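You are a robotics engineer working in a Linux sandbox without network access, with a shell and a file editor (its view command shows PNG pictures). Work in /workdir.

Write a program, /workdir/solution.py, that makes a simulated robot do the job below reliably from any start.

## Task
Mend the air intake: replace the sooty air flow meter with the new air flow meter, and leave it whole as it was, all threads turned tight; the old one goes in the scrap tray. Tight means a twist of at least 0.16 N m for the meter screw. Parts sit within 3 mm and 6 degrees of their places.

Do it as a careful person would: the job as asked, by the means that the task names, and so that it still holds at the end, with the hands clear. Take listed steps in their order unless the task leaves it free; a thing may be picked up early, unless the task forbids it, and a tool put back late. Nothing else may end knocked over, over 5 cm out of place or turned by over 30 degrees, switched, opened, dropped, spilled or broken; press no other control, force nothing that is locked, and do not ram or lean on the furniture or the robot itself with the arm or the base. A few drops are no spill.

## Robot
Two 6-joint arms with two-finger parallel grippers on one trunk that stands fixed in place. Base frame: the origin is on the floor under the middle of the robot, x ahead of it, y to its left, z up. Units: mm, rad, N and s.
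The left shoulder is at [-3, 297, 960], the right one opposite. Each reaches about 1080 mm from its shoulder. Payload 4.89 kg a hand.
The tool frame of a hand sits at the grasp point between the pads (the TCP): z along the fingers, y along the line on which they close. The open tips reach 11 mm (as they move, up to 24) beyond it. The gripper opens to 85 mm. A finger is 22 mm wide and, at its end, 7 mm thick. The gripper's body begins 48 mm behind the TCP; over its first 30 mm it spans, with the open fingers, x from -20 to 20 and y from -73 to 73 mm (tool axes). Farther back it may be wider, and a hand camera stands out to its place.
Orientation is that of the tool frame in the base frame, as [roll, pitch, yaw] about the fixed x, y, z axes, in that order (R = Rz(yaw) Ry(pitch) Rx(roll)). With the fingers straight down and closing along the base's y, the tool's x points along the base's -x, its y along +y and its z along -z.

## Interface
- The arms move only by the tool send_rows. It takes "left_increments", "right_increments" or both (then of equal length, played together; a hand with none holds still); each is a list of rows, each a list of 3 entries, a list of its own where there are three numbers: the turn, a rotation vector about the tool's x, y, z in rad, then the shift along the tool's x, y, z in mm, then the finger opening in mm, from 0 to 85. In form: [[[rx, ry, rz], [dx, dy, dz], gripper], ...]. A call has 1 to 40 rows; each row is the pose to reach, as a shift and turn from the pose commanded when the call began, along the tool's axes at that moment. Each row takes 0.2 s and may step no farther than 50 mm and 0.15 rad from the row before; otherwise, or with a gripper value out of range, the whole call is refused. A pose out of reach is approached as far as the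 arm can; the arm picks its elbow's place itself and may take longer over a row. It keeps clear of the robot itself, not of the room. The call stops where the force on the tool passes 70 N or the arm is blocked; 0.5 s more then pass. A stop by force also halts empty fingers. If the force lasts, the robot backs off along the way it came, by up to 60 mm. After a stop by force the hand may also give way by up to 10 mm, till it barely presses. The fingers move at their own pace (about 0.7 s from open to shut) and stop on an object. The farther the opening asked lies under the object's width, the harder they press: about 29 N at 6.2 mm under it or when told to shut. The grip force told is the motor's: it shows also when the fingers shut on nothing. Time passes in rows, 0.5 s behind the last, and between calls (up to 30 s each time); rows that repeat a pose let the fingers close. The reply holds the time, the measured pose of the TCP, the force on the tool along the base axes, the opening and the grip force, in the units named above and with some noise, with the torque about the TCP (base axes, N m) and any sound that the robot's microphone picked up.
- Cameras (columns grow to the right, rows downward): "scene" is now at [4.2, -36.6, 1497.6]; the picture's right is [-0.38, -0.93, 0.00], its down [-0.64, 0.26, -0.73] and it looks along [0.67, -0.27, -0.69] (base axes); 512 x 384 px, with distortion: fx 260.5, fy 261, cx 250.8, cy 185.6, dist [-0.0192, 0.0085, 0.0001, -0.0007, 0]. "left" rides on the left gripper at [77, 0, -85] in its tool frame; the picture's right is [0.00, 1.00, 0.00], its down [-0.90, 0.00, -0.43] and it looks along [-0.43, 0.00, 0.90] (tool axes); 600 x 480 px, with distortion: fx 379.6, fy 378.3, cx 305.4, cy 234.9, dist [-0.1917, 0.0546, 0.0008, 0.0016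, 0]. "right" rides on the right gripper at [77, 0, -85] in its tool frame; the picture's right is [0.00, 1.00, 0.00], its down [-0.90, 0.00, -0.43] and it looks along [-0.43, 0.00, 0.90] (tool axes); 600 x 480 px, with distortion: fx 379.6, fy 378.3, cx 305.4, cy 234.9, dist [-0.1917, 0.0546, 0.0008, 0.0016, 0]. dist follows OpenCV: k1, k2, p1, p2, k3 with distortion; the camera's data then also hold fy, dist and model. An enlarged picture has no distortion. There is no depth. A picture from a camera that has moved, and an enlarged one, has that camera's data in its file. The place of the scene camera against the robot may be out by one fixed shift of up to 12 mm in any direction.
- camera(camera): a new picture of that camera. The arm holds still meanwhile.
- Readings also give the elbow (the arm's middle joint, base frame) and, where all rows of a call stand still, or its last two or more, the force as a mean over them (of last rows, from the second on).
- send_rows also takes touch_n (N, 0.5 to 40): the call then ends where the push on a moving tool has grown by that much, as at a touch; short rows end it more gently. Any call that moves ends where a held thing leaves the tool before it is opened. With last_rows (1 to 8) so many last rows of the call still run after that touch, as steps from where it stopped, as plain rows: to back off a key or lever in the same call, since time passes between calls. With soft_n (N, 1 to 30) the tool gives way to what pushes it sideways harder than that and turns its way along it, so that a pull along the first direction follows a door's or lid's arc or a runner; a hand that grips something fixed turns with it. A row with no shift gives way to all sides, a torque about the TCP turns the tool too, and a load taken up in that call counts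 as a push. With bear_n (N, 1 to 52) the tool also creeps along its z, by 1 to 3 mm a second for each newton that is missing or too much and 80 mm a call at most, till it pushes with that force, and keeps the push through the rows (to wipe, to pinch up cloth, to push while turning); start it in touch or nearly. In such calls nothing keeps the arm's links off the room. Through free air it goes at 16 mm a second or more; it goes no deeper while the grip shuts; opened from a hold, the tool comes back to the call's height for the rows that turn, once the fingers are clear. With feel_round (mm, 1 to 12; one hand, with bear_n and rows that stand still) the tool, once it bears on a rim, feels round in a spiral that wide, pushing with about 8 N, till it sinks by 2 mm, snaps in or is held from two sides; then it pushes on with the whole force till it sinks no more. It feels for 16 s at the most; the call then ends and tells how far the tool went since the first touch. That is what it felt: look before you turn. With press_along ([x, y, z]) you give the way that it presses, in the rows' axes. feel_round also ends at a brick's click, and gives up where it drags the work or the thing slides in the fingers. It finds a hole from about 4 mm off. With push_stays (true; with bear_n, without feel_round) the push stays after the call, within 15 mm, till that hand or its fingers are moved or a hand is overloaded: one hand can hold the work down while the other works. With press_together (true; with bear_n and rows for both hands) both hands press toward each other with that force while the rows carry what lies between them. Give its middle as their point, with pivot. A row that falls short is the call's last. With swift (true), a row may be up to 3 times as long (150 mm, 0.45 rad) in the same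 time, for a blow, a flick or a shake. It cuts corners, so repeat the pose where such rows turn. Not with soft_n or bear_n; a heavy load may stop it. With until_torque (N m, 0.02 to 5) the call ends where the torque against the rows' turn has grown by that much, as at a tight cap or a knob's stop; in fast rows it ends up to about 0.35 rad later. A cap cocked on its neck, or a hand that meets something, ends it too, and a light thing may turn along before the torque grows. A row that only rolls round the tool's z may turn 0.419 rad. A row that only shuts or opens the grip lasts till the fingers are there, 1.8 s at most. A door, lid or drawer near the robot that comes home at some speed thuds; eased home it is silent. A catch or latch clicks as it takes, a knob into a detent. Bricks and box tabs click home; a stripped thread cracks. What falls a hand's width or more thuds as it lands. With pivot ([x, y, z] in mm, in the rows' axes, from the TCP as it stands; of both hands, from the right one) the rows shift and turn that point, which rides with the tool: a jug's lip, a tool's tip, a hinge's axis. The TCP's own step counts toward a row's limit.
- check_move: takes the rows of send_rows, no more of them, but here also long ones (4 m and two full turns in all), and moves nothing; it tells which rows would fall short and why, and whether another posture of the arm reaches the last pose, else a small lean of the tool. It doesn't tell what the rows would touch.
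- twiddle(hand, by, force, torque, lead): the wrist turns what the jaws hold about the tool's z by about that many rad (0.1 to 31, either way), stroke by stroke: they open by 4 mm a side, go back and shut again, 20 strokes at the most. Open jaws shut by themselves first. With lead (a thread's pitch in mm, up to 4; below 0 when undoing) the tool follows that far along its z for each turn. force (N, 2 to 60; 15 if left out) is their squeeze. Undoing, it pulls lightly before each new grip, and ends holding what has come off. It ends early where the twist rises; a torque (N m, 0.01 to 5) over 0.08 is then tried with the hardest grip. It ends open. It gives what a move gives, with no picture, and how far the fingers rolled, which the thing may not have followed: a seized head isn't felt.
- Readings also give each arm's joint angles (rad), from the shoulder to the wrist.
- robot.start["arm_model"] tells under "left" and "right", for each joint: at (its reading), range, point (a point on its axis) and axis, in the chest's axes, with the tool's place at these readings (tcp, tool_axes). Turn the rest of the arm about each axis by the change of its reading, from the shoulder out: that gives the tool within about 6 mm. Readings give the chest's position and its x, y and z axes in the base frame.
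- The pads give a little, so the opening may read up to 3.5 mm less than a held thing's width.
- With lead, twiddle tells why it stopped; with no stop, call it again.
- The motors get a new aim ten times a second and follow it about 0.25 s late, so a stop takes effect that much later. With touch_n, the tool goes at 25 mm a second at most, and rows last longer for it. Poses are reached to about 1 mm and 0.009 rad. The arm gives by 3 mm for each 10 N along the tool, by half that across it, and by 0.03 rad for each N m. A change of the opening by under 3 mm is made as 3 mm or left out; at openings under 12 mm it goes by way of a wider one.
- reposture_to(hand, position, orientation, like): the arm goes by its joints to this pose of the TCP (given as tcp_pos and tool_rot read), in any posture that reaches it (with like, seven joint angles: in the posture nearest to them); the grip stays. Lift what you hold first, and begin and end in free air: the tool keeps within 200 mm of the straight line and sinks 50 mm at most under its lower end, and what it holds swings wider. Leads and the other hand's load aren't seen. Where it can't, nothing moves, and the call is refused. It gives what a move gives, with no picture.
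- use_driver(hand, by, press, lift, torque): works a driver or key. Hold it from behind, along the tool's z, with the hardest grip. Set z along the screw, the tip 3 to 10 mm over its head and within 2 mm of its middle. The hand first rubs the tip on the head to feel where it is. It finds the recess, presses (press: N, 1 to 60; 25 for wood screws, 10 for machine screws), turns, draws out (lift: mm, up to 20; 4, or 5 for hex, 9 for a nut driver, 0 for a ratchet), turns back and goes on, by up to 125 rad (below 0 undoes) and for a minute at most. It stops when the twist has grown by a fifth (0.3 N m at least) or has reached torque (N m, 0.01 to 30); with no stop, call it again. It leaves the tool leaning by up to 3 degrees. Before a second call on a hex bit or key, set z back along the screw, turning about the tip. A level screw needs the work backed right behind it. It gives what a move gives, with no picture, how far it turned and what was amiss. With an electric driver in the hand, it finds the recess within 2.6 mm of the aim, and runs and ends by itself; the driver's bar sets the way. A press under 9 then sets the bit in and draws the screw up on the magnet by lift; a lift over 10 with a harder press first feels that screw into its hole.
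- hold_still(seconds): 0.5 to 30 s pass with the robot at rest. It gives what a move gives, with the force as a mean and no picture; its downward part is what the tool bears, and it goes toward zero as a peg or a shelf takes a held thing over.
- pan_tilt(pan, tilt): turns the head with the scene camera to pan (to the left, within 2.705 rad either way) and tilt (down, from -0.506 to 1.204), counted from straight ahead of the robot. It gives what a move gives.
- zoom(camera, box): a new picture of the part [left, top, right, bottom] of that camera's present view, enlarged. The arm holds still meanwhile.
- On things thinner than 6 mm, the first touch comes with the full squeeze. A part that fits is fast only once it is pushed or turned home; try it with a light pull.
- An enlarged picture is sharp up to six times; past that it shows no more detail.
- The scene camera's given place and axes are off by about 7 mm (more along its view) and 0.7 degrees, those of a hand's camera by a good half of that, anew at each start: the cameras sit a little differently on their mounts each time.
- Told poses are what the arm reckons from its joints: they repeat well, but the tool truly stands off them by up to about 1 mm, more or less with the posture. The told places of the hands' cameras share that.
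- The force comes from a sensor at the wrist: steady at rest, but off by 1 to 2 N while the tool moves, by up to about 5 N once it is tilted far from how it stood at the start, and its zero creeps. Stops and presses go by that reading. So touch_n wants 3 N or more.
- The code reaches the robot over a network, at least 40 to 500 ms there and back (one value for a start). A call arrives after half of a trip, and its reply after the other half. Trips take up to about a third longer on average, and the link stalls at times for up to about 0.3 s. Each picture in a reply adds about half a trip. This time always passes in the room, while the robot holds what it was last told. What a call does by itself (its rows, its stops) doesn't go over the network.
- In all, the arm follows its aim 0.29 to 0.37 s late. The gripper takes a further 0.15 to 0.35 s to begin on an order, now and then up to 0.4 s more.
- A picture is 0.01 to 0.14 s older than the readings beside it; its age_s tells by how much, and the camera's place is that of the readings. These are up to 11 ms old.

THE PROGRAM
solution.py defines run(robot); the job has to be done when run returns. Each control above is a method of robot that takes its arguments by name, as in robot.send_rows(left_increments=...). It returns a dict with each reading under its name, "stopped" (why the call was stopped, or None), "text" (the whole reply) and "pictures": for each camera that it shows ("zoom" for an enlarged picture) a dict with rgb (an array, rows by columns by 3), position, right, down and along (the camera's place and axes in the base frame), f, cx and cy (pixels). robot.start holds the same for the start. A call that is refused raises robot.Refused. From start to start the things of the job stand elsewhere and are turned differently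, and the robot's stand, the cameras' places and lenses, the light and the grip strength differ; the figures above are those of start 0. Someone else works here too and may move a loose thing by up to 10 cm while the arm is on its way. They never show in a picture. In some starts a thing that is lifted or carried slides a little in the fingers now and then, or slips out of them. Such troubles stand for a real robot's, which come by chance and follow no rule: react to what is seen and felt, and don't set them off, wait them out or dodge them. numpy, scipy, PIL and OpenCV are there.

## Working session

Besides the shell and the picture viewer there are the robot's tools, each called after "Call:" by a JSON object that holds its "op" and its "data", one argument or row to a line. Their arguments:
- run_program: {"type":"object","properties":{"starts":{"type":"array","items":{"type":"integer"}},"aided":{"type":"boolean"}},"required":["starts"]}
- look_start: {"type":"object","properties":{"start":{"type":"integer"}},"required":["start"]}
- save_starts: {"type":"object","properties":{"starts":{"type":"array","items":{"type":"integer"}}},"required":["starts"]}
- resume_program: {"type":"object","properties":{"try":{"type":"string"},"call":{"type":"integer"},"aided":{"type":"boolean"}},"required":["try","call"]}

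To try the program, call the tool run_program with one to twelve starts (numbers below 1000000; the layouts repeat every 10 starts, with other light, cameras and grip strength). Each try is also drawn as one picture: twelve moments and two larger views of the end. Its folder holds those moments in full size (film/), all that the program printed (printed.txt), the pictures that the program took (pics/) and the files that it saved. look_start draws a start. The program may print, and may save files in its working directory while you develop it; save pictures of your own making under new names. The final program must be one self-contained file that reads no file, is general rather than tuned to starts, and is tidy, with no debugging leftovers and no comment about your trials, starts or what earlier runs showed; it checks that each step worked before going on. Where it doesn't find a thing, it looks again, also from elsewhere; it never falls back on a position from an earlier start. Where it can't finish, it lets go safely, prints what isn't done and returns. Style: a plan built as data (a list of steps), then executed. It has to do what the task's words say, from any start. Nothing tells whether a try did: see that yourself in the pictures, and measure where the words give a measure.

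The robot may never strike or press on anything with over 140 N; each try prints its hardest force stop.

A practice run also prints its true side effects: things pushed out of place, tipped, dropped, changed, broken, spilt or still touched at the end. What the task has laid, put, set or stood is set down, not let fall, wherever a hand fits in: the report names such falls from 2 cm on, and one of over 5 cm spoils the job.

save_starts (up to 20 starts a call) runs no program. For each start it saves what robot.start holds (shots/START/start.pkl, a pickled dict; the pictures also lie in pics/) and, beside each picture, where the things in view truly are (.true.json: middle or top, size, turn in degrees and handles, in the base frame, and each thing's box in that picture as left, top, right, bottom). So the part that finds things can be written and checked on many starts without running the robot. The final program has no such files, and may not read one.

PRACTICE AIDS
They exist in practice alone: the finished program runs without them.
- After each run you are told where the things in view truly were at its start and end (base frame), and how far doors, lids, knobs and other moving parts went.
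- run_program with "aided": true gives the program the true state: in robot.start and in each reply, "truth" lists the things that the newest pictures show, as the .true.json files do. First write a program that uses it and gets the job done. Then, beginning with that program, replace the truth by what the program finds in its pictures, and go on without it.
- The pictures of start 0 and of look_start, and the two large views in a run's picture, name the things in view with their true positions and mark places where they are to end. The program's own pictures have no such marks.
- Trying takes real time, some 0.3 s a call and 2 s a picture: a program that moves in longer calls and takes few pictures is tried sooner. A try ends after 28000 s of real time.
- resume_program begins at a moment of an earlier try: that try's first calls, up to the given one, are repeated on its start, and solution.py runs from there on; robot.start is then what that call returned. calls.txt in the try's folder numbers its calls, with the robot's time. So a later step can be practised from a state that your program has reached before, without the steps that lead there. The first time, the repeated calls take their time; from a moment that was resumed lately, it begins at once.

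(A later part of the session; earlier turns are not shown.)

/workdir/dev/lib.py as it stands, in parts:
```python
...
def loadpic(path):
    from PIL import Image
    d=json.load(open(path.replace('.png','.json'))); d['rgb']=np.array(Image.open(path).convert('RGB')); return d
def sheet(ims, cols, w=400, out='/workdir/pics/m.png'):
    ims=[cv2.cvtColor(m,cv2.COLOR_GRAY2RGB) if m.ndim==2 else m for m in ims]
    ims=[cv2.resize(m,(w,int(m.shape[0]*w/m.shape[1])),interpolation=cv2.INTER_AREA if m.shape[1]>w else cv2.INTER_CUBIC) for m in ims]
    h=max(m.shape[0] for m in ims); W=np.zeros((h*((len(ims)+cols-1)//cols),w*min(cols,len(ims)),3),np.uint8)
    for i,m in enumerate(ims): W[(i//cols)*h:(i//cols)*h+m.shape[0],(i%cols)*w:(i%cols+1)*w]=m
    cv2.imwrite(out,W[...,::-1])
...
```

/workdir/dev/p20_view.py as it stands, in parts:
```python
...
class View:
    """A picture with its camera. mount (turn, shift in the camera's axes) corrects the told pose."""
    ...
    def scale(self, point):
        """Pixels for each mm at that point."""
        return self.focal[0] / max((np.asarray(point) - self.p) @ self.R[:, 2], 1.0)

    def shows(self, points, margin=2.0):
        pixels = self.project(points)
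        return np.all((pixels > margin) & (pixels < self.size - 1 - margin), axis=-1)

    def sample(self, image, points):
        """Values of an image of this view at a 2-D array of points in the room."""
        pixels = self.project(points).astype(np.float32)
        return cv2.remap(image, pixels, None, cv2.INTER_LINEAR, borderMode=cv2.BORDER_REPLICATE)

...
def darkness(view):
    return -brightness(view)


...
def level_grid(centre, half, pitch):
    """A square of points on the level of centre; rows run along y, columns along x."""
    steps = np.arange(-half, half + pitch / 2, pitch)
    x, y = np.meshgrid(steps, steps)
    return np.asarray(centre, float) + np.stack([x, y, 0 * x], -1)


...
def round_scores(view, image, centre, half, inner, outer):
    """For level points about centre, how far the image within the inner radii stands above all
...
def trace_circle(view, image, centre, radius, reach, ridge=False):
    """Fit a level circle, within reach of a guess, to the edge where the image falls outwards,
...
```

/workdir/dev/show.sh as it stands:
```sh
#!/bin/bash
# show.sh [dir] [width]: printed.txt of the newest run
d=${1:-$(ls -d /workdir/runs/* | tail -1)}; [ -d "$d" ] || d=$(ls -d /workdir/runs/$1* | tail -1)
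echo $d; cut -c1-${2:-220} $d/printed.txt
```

```bash
cd /workdir; dev/show.sh "" 170 | tail -n +12 | sed 's/\[\[.*\], \([0-9.-]*, [0-9]*\)\] ->/\1 ->/'
```

```text
[ 223  604.8] feel [P([451.29  37.3  976.98] y178.5 t178.5), 15.00, 5.00] -> -0.12 r p=[451.3  37.6 977.1] f=[ 0.1  0.4 -0.5] m=[-0.06  0.01 -0.01] w=26.9 q5=0.66 
[ 226  607.4] inspect_driver [] -> [P([  1.37   0.79 105.9 ] y120.0 t179.0), 0.95]  
[ 230  618.6] see_screws [P([ 813.03 -269.37  836.15] y-45.1 t0.2)] -> [[[ 799.06 -248.13  851.1 ], [ 822.47 -294.07  851.14]], [V, V]]  
[ 233  627.4] stroke 4.71, 14 -> 14.59 r p=[ 797.3 -248.7  953. ] f=[-1.1  0.6  8.6] m=[-0.06  0.1  -0.02] w=26.9 q5=2.36 
[ 235  636.3] stroke 4.71, 14 -> 13.99 r p=[ 797.5 -248.7  952.4] f=[0.2 0.7 8.7] m=[-0.19 -0.05 -0.01] w=26.9 q5=2.35 
[ 237  644.8] stroke 4.71, 14 -> 13.29 r p=[ 797.9 -248.9  951.7] f=[-1.8 -0.1 10.7] m=[0.01 0.03 0.  ] w=26.9 q5=2.35 
[ 239  653.3] stroke 4.71, 14 -> 12.59 r p=[ 797.7 -248.9  951. ] f=[-0.9 -0.5  9.1] m=[0.06 0.1  0.  ] w=26.9 q5=2.36 
[ 241  666.1] stroke 4.71, 35 -> 12.08 r p=[ 797.8 -248.6  950.5] f=[-0.6 -0.1  9.9] m=[-0.07 -0.05 -0.01] w=26.9 q5=2.36 
[ 243  678.8] stroke 4.71, 35 -> 11.40 r p=[ 797.2 -248.5  949.8] f=[-1.8 -0.2 10.6] m=[-0.01  0.03  0.  ] w=26.9 q5=2.36 
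[ 245  691.5] stroke 4.71, 35 -> 10.89 r p=[ 798.  -248.8  949.3] f=[-1.3  0.1 10.9] m=[-0.11  0.06  0.  ] w=26.9 q5=2.36 
[ 247  704.2] stroke 4.71, 35 -> 10.20 r p=[ 797.  -248.4  948.6] f=[-0.9 -0.1  9.5] m=[-0.06 -0.05 -0.02] w=26.9 q5=2.35 
[ 249  711.0]      stop: stopped in row 11 (right hand): the torque grew by the amount asked; the commanded pose is now the measured one
[ 249  711.0] stroke 4.71, 35 -> 10.30 r p=[ 800.2 -246.9  948.7] f=[-0.5 -0.3  2.2] m=[ 0.07 -0.16 -0.01] w=26.9 q5=-1.57 
[ 250  713.0] tighten r p=[ 800.1 -246.8  948.7] f=[-1.9  0.3  8.7] m=[-0.08 -0.07 -0.02] w=26.9 q5=-1.53
[ 251  715.0] tighten r p=[ 800.  -246.8  948.7] f=[-1.1  0.  10.2] m=[-0.08  0.13  0.02] w=26.9 q5=-1.48
[ 252  716.9] tighten r p=[ 800.  -246.7  948.7] f=[-0.8  0.1  8.9] m=[-0.11  0.08  0.19] w=26.9 q5=-1.44
[ 253  718.9] tighten r p=[ 800.5 -246.7  948.7] f=[-2.4  0.5  8.8] m=[-0.05  0.11  0.2 ] w=26.9 q5=-1.41
[ 254  720.8] tighten r p=[ 800.4 -246.6  948.6] f=[-1.2 -0.4 10.7] m=[-0.01  0.04  0.23] w=26.9 q5=-1.38
[ 255  722.8] tighten r p=[ 800.4 -246.5  948.6] f=[-1.  -0.1  8.4] m=[-0.04  0.03  0.23] w=26.9 q5=-1.35
[ 256  724.7]      stop: stopped in row 5 (right hand): the force on the tool changed by as much as was asked; the commanded pose now lies on the row's line, as far along
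[ 256  724.7] feel [P([ 800.48 -247.12  976.08] y-101.1 t179.3), 25.00, 5.00] -> 24.68 r p=[ 800.7 -247.1  951.4] f=[-0.2  0.2  0.9] m=[-0.03 -0.07 -0.02] w=26.9 q5=-1.34
[ 256  724.7] ==== 14 drive the second screw
[ 259  728.5] inspect_driver [] -> [P([  4.98  -1.39 105.  ] y119.9 t178.8), 0.74]  
[ 259  728.5]   place_for_load [[P([451.08  40.26 805.92] y-180.0 t0.0), P([451.08  40.26 805.92] y-120.0 t0.0), P([451.08  40.26 805.92] y-60.0 t0.0), P([451.08  40.26 8
[ 261  735.8]   feel [P([451.84  43.13 911.  ] y-120.1 t178.8), 6.00, 5.00] -> -1.00 r p=[452.   43.1 910. ] f=[-0.2  0.1  0.6] m=[-0.02 -0.06 -0.03] w=26.9 q5=-0.40 
[ 262  737.8]   grip [0.00] -> 5.70 l p=[451.3  48.4 845.4] f=[ 3.5 -0.7 -2.6] m=[-0.27 -0.03  0.06] w=5.7 q5=-1.46 
[ 263  740.4]     grip [40.90] -> 40.70 r p=[451.4  42.6 912.3] f=[-0.6  0.   0. ] m=[ 0.01 -0.11 -0.02] w=40.7 q5=-0.40 
[ 264  742.4]   let_go [] -> None  
[ 264  742.4] pass_driver [] -> None  
[ 268  752.0] find_near [driver] -> P([451.59  40.42 806.33] y119.4 t0.8)  
[ 268  752.0]      shares [0.83]
[ 268  752.0] choose_grasp [driver, [G(w27.0 z[ 0.  0. -1.] y[-0.87  0.5   0.  ]), G(w27.0 z[-0. -0. -1.] y[ 0.87 -0.5   0.  ])], [P([451.59  40.42 806.33] y119.4 t0.8)]]
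[ 270  755.0]   still_there [driver] -> True  
[ 270  755.0]        shares [0.85]
[ 271  758.6]   feel [P([451.38  41.94 910.89] y179.4 t179.2), 6.00, 5.00] -> 0.31 r p=[451.1  42.4 911.2] f=[-0.1  0.7  0.3] m=[-0.1  -0.01  0.01] w=40.7 q5=0.66 
[ 272  760.4]   grip [0.00] -> 26.90 r p=[451.2  42.3 911.3] f=[-0.3  0.1  0.8] m=[-0.11 -0.06  0.01] w=26.9 q5=0.66 
[ 272  760.4] take [driver, G(w27.0 z[-0. -0. -1.] y[ 0.87 -0.5   0.  ])] -> None  
[ 273  762.3] grip [40.00] -> 39.90 l p=[451.   48.  845.9] f=[ 1.5 -2.3 -2.6] m=[-0.24  0.   -0.01] w=39.9 q5=-1.46 
[ 274  765.9] feel [P([451.29  42.11 976.05] y179.4 t179.2), 15.00, 5.00] -> 0.15 r p=[451.1  42.  975.9] f=[-1.   0.9 -0.2] m=[-0.12 -0.15 -0.04] w=26.9 q5=0.66 
[ 277  768.8] inspect_driver [] -> [P([  0.71  -0.22 105.36] y60.0 t179.2), 0.92]  
[ 281  780.0] see_screws [P([ 813.03 -269.37  836.15] y-45.1 t0.2)] -> [[[ 798.93 -248.1   846.6 ], [ 822.31 -293.98  851.25]], [V, V]]  
[ 284  788.7] stroke 4.71, 14 -> 14.23 r p=[ 821.6 -294.6  952.1] f=[-1.3  1.1  7.6] m=[ 0.08 -0.15  0.  ] w=26.9 q5=2.35 
[ 286  797.2] stroke 4.71, 14 -> 13.62 r p=[ 822.2 -294.2  951.5] f=[-1.7  0.4  8.4] m=[-0.08 -0.03 -0.02] w=26.9 q5=2.36 
[ 288  806.0] stroke 4.71, 14 -> 12.83 r p=[ 821.7 -294.9  950.7] f=[-1.9  1.2 10.2] m=[0.11 0.04 0.01] w=26.9 q5=2.35 
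[ 290  814.7] stroke 4.71, 14 -> 12.42 r p=[ 822.3 -294.3  950.3] f=[-1.6  1.   8.2] m=[-0.09 -0.06  0.01] w=26.9 q5=2.36 
[ 292  827.5] stroke 4.71, 35 -> 11.72 r p=[ 822.1 -294.3  949.6] f=[-1.3 -0.1  8.1] m=[-0.06 -0.02 -0.03] w=26.9 q5=2.36 
[ 294  840.2] stroke 4.71, 35 -> 11.32 r p=[ 821.6 -294.1  949.2] f=[-1.5  0.6  8.5] m=[-0.14  0.09  0.  ] w=26.9 q5=2.36 
[ 296  853.0] stroke 4.71, 35 -> 10.63 r p=[ 821.7 -294.7  948.5] f=[-1.7  0.7  7.6] m=[-0.11  0.01 -0.02] w=26.9 q5=2.35 
[ 298  865.8] stroke 4.71, 35 -> 10.22 r p=[ 822.1 -294.3  948.1] f=[-1.1  0.6  8.2] m=[-0.01  0.07 -0.02] w=26.9 q5=2.36 
[ 300  872.2]      stop: stopped in row 8 (right hand): the torque grew by the amount asked; the commanded pose is now the measured one
[ 300  872.2] stroke 4.71, 35 -> 9.93 r p=[ 821.7 -293.4  947.8] f=[-0.6  0.4  1.7] m=[-0.05 -0.11 -0.02] w=26.9 q5=-1.92 
[ 301  874.1] tighten r p=[ 821.8 -293.5  947.7] f=[-0.5  0.3  8.7] m=[-0.06  0.12  0.01] w=26.9 q5=-1.87
[ 302  876.1] tighten r p=[ 821.7 -293.4  947.7] f=[-1.7  0.   9.7] m=[-0.03  0.01  0.2 ] w=26.9 q5=-1.83
[ 303  878.1] tighten r p=[ 821.7 -293.3  947.7] f=[-1.4  0.6  8.5] m=[-0.08 -0.02  0.12] w=26.9 q5=-1.80
[ 304  880.1] tighten r p=[ 821.7 -293.2  947.7] f=[-1.2  0.4  8.7] m=[-0.1  0.   0.2] w=26.9 q5=-1.75
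[ 305  882.0] tighten r p=[ 821.7 -293.1  947.7] f=[-1.5  0.4 10.1] m=[-0.09  0.04  0.16] w=26.9 q5=-1.72
[ 306  884.0] tighten r p=[ 821.7 -292.9  947.7] f=[-1.3  0.4  9.9] m=[-0.1   0.02  0.18] w=26.9 q5=-1.69
[ 307  886.0] tighten r p=[ 821.5 -293.2  947.7] f=[-1.6 -0.1  9.9] m=[-0.08  0.    0.79] w=26.9 q5=-1.68
[ 309  889.8] feel [P([ 821.5 -293.1  977.7] y-83.9 t179.4), 25.00, 5.00] -> 4.50 r p=[ 822.  -293.7  973.2] f=[-0.3  0.3 -0.2] m=[-0.04 -0.02 -0.03] w=26.9 q5=-1.68 
[ 309  889.8] ==== 15 stand the driver in its rack
[ 309  889.8] choose_grasp [home, <generator object driver_grasps at 0x7f7c9b8296d0>, [P([1009.75 -366.89  745.9 ] y-25.9 t0.2)]] -> G(w27.0 z[ 0.13  0.22 -0.97] y[-0.87 
[ 309  889.8]   place_for_load [[P([451.08  40.26 805.92] y-180.0 t0.0), P([451.08  40.26 805.92] y-120.0 t0.0), P([451.08  40.26 805.92] y-60.0 t0.0), P([451.08  40.26 8
[ 311  900.7]   feel [P([450.83  39.51 911.28] y-120.0 t179.2), 6.00, 5.00] -> -0.28 r p=[451.3  39.2 911. ] f=[-0.4  0.5 -0.4] m=[-0.09 -0.08 -0.01] w=26.9 q5=-0.41 
[ 312  902.6]   grip [0.00] -> 5.70 l p=[451.1  48.  845.8] f=[ 2.2 -2.7 -3.1] m=[-0.25 -0.03 -0.01] w=5.7 q5=-1.46 
[ 313  904.4]     grip [40.90] -> 40.70 r p=[450.9  39.3 910.8] f=[-0.4  0.8  0.5] m=[-0.12 -0.07 -0.01] w=40.7 q5=-0.41 
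[ 314  906.4]   let_go [] -> None  
[ 314  906.4] pass_driver [G(w27.0 z[ 0.13  0.22 -0.97] y[-0.87  0.5   0.  ])] -> None  
[ 318  916.1] find_near [driver] -> P([451.82  40.48 805.77] y-179.7 t0.8)  
[ 318  916.1]      shares [0.78]
[ 320  919.9]   still_there [driver] -> True  
[ 320  919.9]        shares [0.94]
[ 321  923.8]   feel [P([452.73  41.42 911.94] y60.4 t165.8), 6.00, 5.00] -> -0.45 r p=[453.3  41.  911.5] f=[-0.4  0.7  0.9] m=[-0.05 -0.07  0.02] w=40.7 q5=2.78 
[ 322  925.5]   grip [0.00] -> 26.90 r p=[452.7  41.5 911.8] f=[-1.5  0.5  1.2] m=[0.01 0.01 0.  ] w=26.9 q5=2.78 
[ 322  925.5] take [driver, G(w27.0 z[ 0.13  0.22 -0.97] y[-0.87  0.5   0.  ])] -> None  
[ 323  927.4] grip [40.00] -> 39.90 l p=[451.2  47.9 845.7] f=[ 1.2 -2.9 -2.8] m=[-0.21 -0.04  0.04] w=39.9 q5=-1.46 
[ 324  931.0] feel [P([452.83  41.36 976.82] y60.4 t165.7), 15.00, 5.00] -> -0.08 r p=[452.9  41.1 976.9] f=[-0.5  0.1 -0.4] m=[ 0.01 -0.09 -0.02] w=26.9 q5=2.78 
[ 326  943.2]      stop: stopped in row 23 (right hand): the force on the tool changed by as much as was asked; the commanded pose now lies on the row's line, as far alon
[ 326  943.2] feel [P([1007.76 -368.06  849.61] y-145.9 t165.2), 5.00, 3.00] -> 2.39 r p=[1008.1 -368.1  852. ] f=[-0.1  0.5  1.6] m=[-0.07 -0.04 -0.03] w=26.9 q5=-0.71 
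[ 327  944.9]   grip [40.90] -> 40.70 r p=[1008.1 -368.1  852. ] f=[-0.7  0.6  1.2] m=[-0.1  -0.07 -0.04] w=40.7 q5=-0.71 
[ 328  946.9] let_go [] -> None  
[ 328  946.9] end
```

```bash
cd /workdir/dev; cat > t14.py <<'E'
from lib import *
import os
for f in ('240','243','249','247'):
    v=View(loadpic(f'/workdir/runs/023_start5/pics/{f}_zoom.png'),np.zeros(6))
    g=np.array([1009.75,-366.9,800.9])
    if not v.shows(g[None],20)[0]: continue
    for r in (3.5,4,4.5,5):
        im=darkness(v); grid,sc=round_scores(v,im,g,8,(0,.9*r),(1.1*r,1.4*r)); b=np.unravel_index(sc.argmax(),sc.shape)
        print(f,r,sc[b],trace_circle(v,im,grid[b],r,.25*r))
E
python3 t14.py; ls -la --time-style=full-iso /workdir/runs/028_start5/ /workdir/runs/027_start5/ | head -40
```

```text
/workdir/runs/027_start5/:
total 9624
drwxr-xr-x  4 agent agent    4096 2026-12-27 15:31:15.953143699 +0000 .
drwxr-xr-x 49 agent agent    4096 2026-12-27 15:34:30.345151898 +0000 ..
-rw-r--r--  1 agent agent    6143 1970-01-01 00:00:00.000000000 +0000 calls.txt
drwxr-xr-x  2 agent agent    4096 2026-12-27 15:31:15.937143699 +0000 film
-rw-r--r--  1 agent agent 1274657 1970-01-01 00:00:00.000000000 +0000 film.png
drwxr-xr-x  2 agent agent    4096 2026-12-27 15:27:48.587636930 +0000 pics
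-rw-r--r--  1 agent agent    8694 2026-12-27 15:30:43.007290904 +0000 printed.txt
-rw-r--r--  1 agent agent 2066936 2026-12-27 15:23:04.233637844 +0000 solution.py
-rw-r--r--  1 agent agent 2159713 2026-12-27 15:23:56.496676465 +0000 state13.pkl
-rw-r--r--  1 agent agent 2151230 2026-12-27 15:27:23.407966640 +0000 state14.pkl
-rw-r--r--  1 agent agent 2151230 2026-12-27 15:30:35.010574244 +0000 state15.pkl

/workdir/runs/028_start5/:
total 11712
drwxr-xr-x  4 agent agent    4096 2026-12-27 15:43:16.945174109 +0000 .
drwxr-xr-x 49 agent agent    4096 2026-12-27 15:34:30.345151898 +0000 ..
-rw-r--r--  1 agent agent    6675 1970-01-01 00:00:00.000000000 +0000 calls.txt
drwxr-xr-x  2 agent agent    4096 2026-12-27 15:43:16.917174108 +0000 film
-rw-r--r--  1 agent agent 1258786 1970-01-01 00:00:00.000000000 +0000 film.png
drwxr-xr-x  2 agent agent    4096 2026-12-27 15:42:10.629593000 +0000 pics
-rw-r--r--  1 agent agent   10736 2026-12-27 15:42:45.248185781 +0000 printed.txt
-rw-r--r--  1 agent agent 2067047 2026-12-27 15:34:30.352658744 +0000 solution.py
-rw-r--r--  1 agent agent 2159713 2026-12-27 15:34:32.370229047 +0000 state13.pkl
-rw-r--r--  1 agent agent 2151393 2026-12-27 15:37:52.187379087 +0000 state14.pkl
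-rw-r--r--  1 agent agent 2151230 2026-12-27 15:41:32.915354364 +0000 state15.pkl
-rw-r--r--  1 agent agent 2153432 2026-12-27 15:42:45.248185781 +0000 state16.pkl
```

```bash
cd /workdir/dev; cat > t14.py <<'E'
from lib import *
g=np.array([1009.75,-366.9,800.9]); ims=[]
for f in sorted(glob.glob('/workdir/runs/023_start5/pics/*.png')):
    v=View(loadpic(f),np.zeros(6))
    if not v.shows(g[None],10)[0] or v.scale(g)<1.2: continue
    im=darkness(v); print(f[-14:],round(v.scale(g),1))
    ims.append(v.sample(v.rgb,level_grid(g,60,.3)))
    for r in (3.5,4.5):
        grid,sc=round_scores(v,im,g,10,(0,.9*r),(1.1*r,1.4*r)); b=np.unravel_index(sc.argmax(),sc.shape)
        print('   ',r,sc[b],trace_circle(v,im,grid[b],r,.25*r))
sheet(ims,4)
E
python3 t14.py
```

```text
s/228_zoom.png 1.5
    3.5 0.2781825 (array([1009.704, -368.255,  800.9  ]), np.float64(3.3126018654658367), np.float64(1.0))
    4.5 0.19618917 (array([1008.934, -368.077,  800.9  ]), np.float64(3.8476245218966976), np.float64(1.0))
/253_right.png 1.4
    3.5 0.6029606 (array([1013.332, -361.136,  800.9  ]), np.float64(3.3284914331962154), np.float64(1.0))
    4.5 0.56525683 (array([1013.25 , -360.755,  800.9  ]), np.float64(3.632329812192531), np.float64(1.0))
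```

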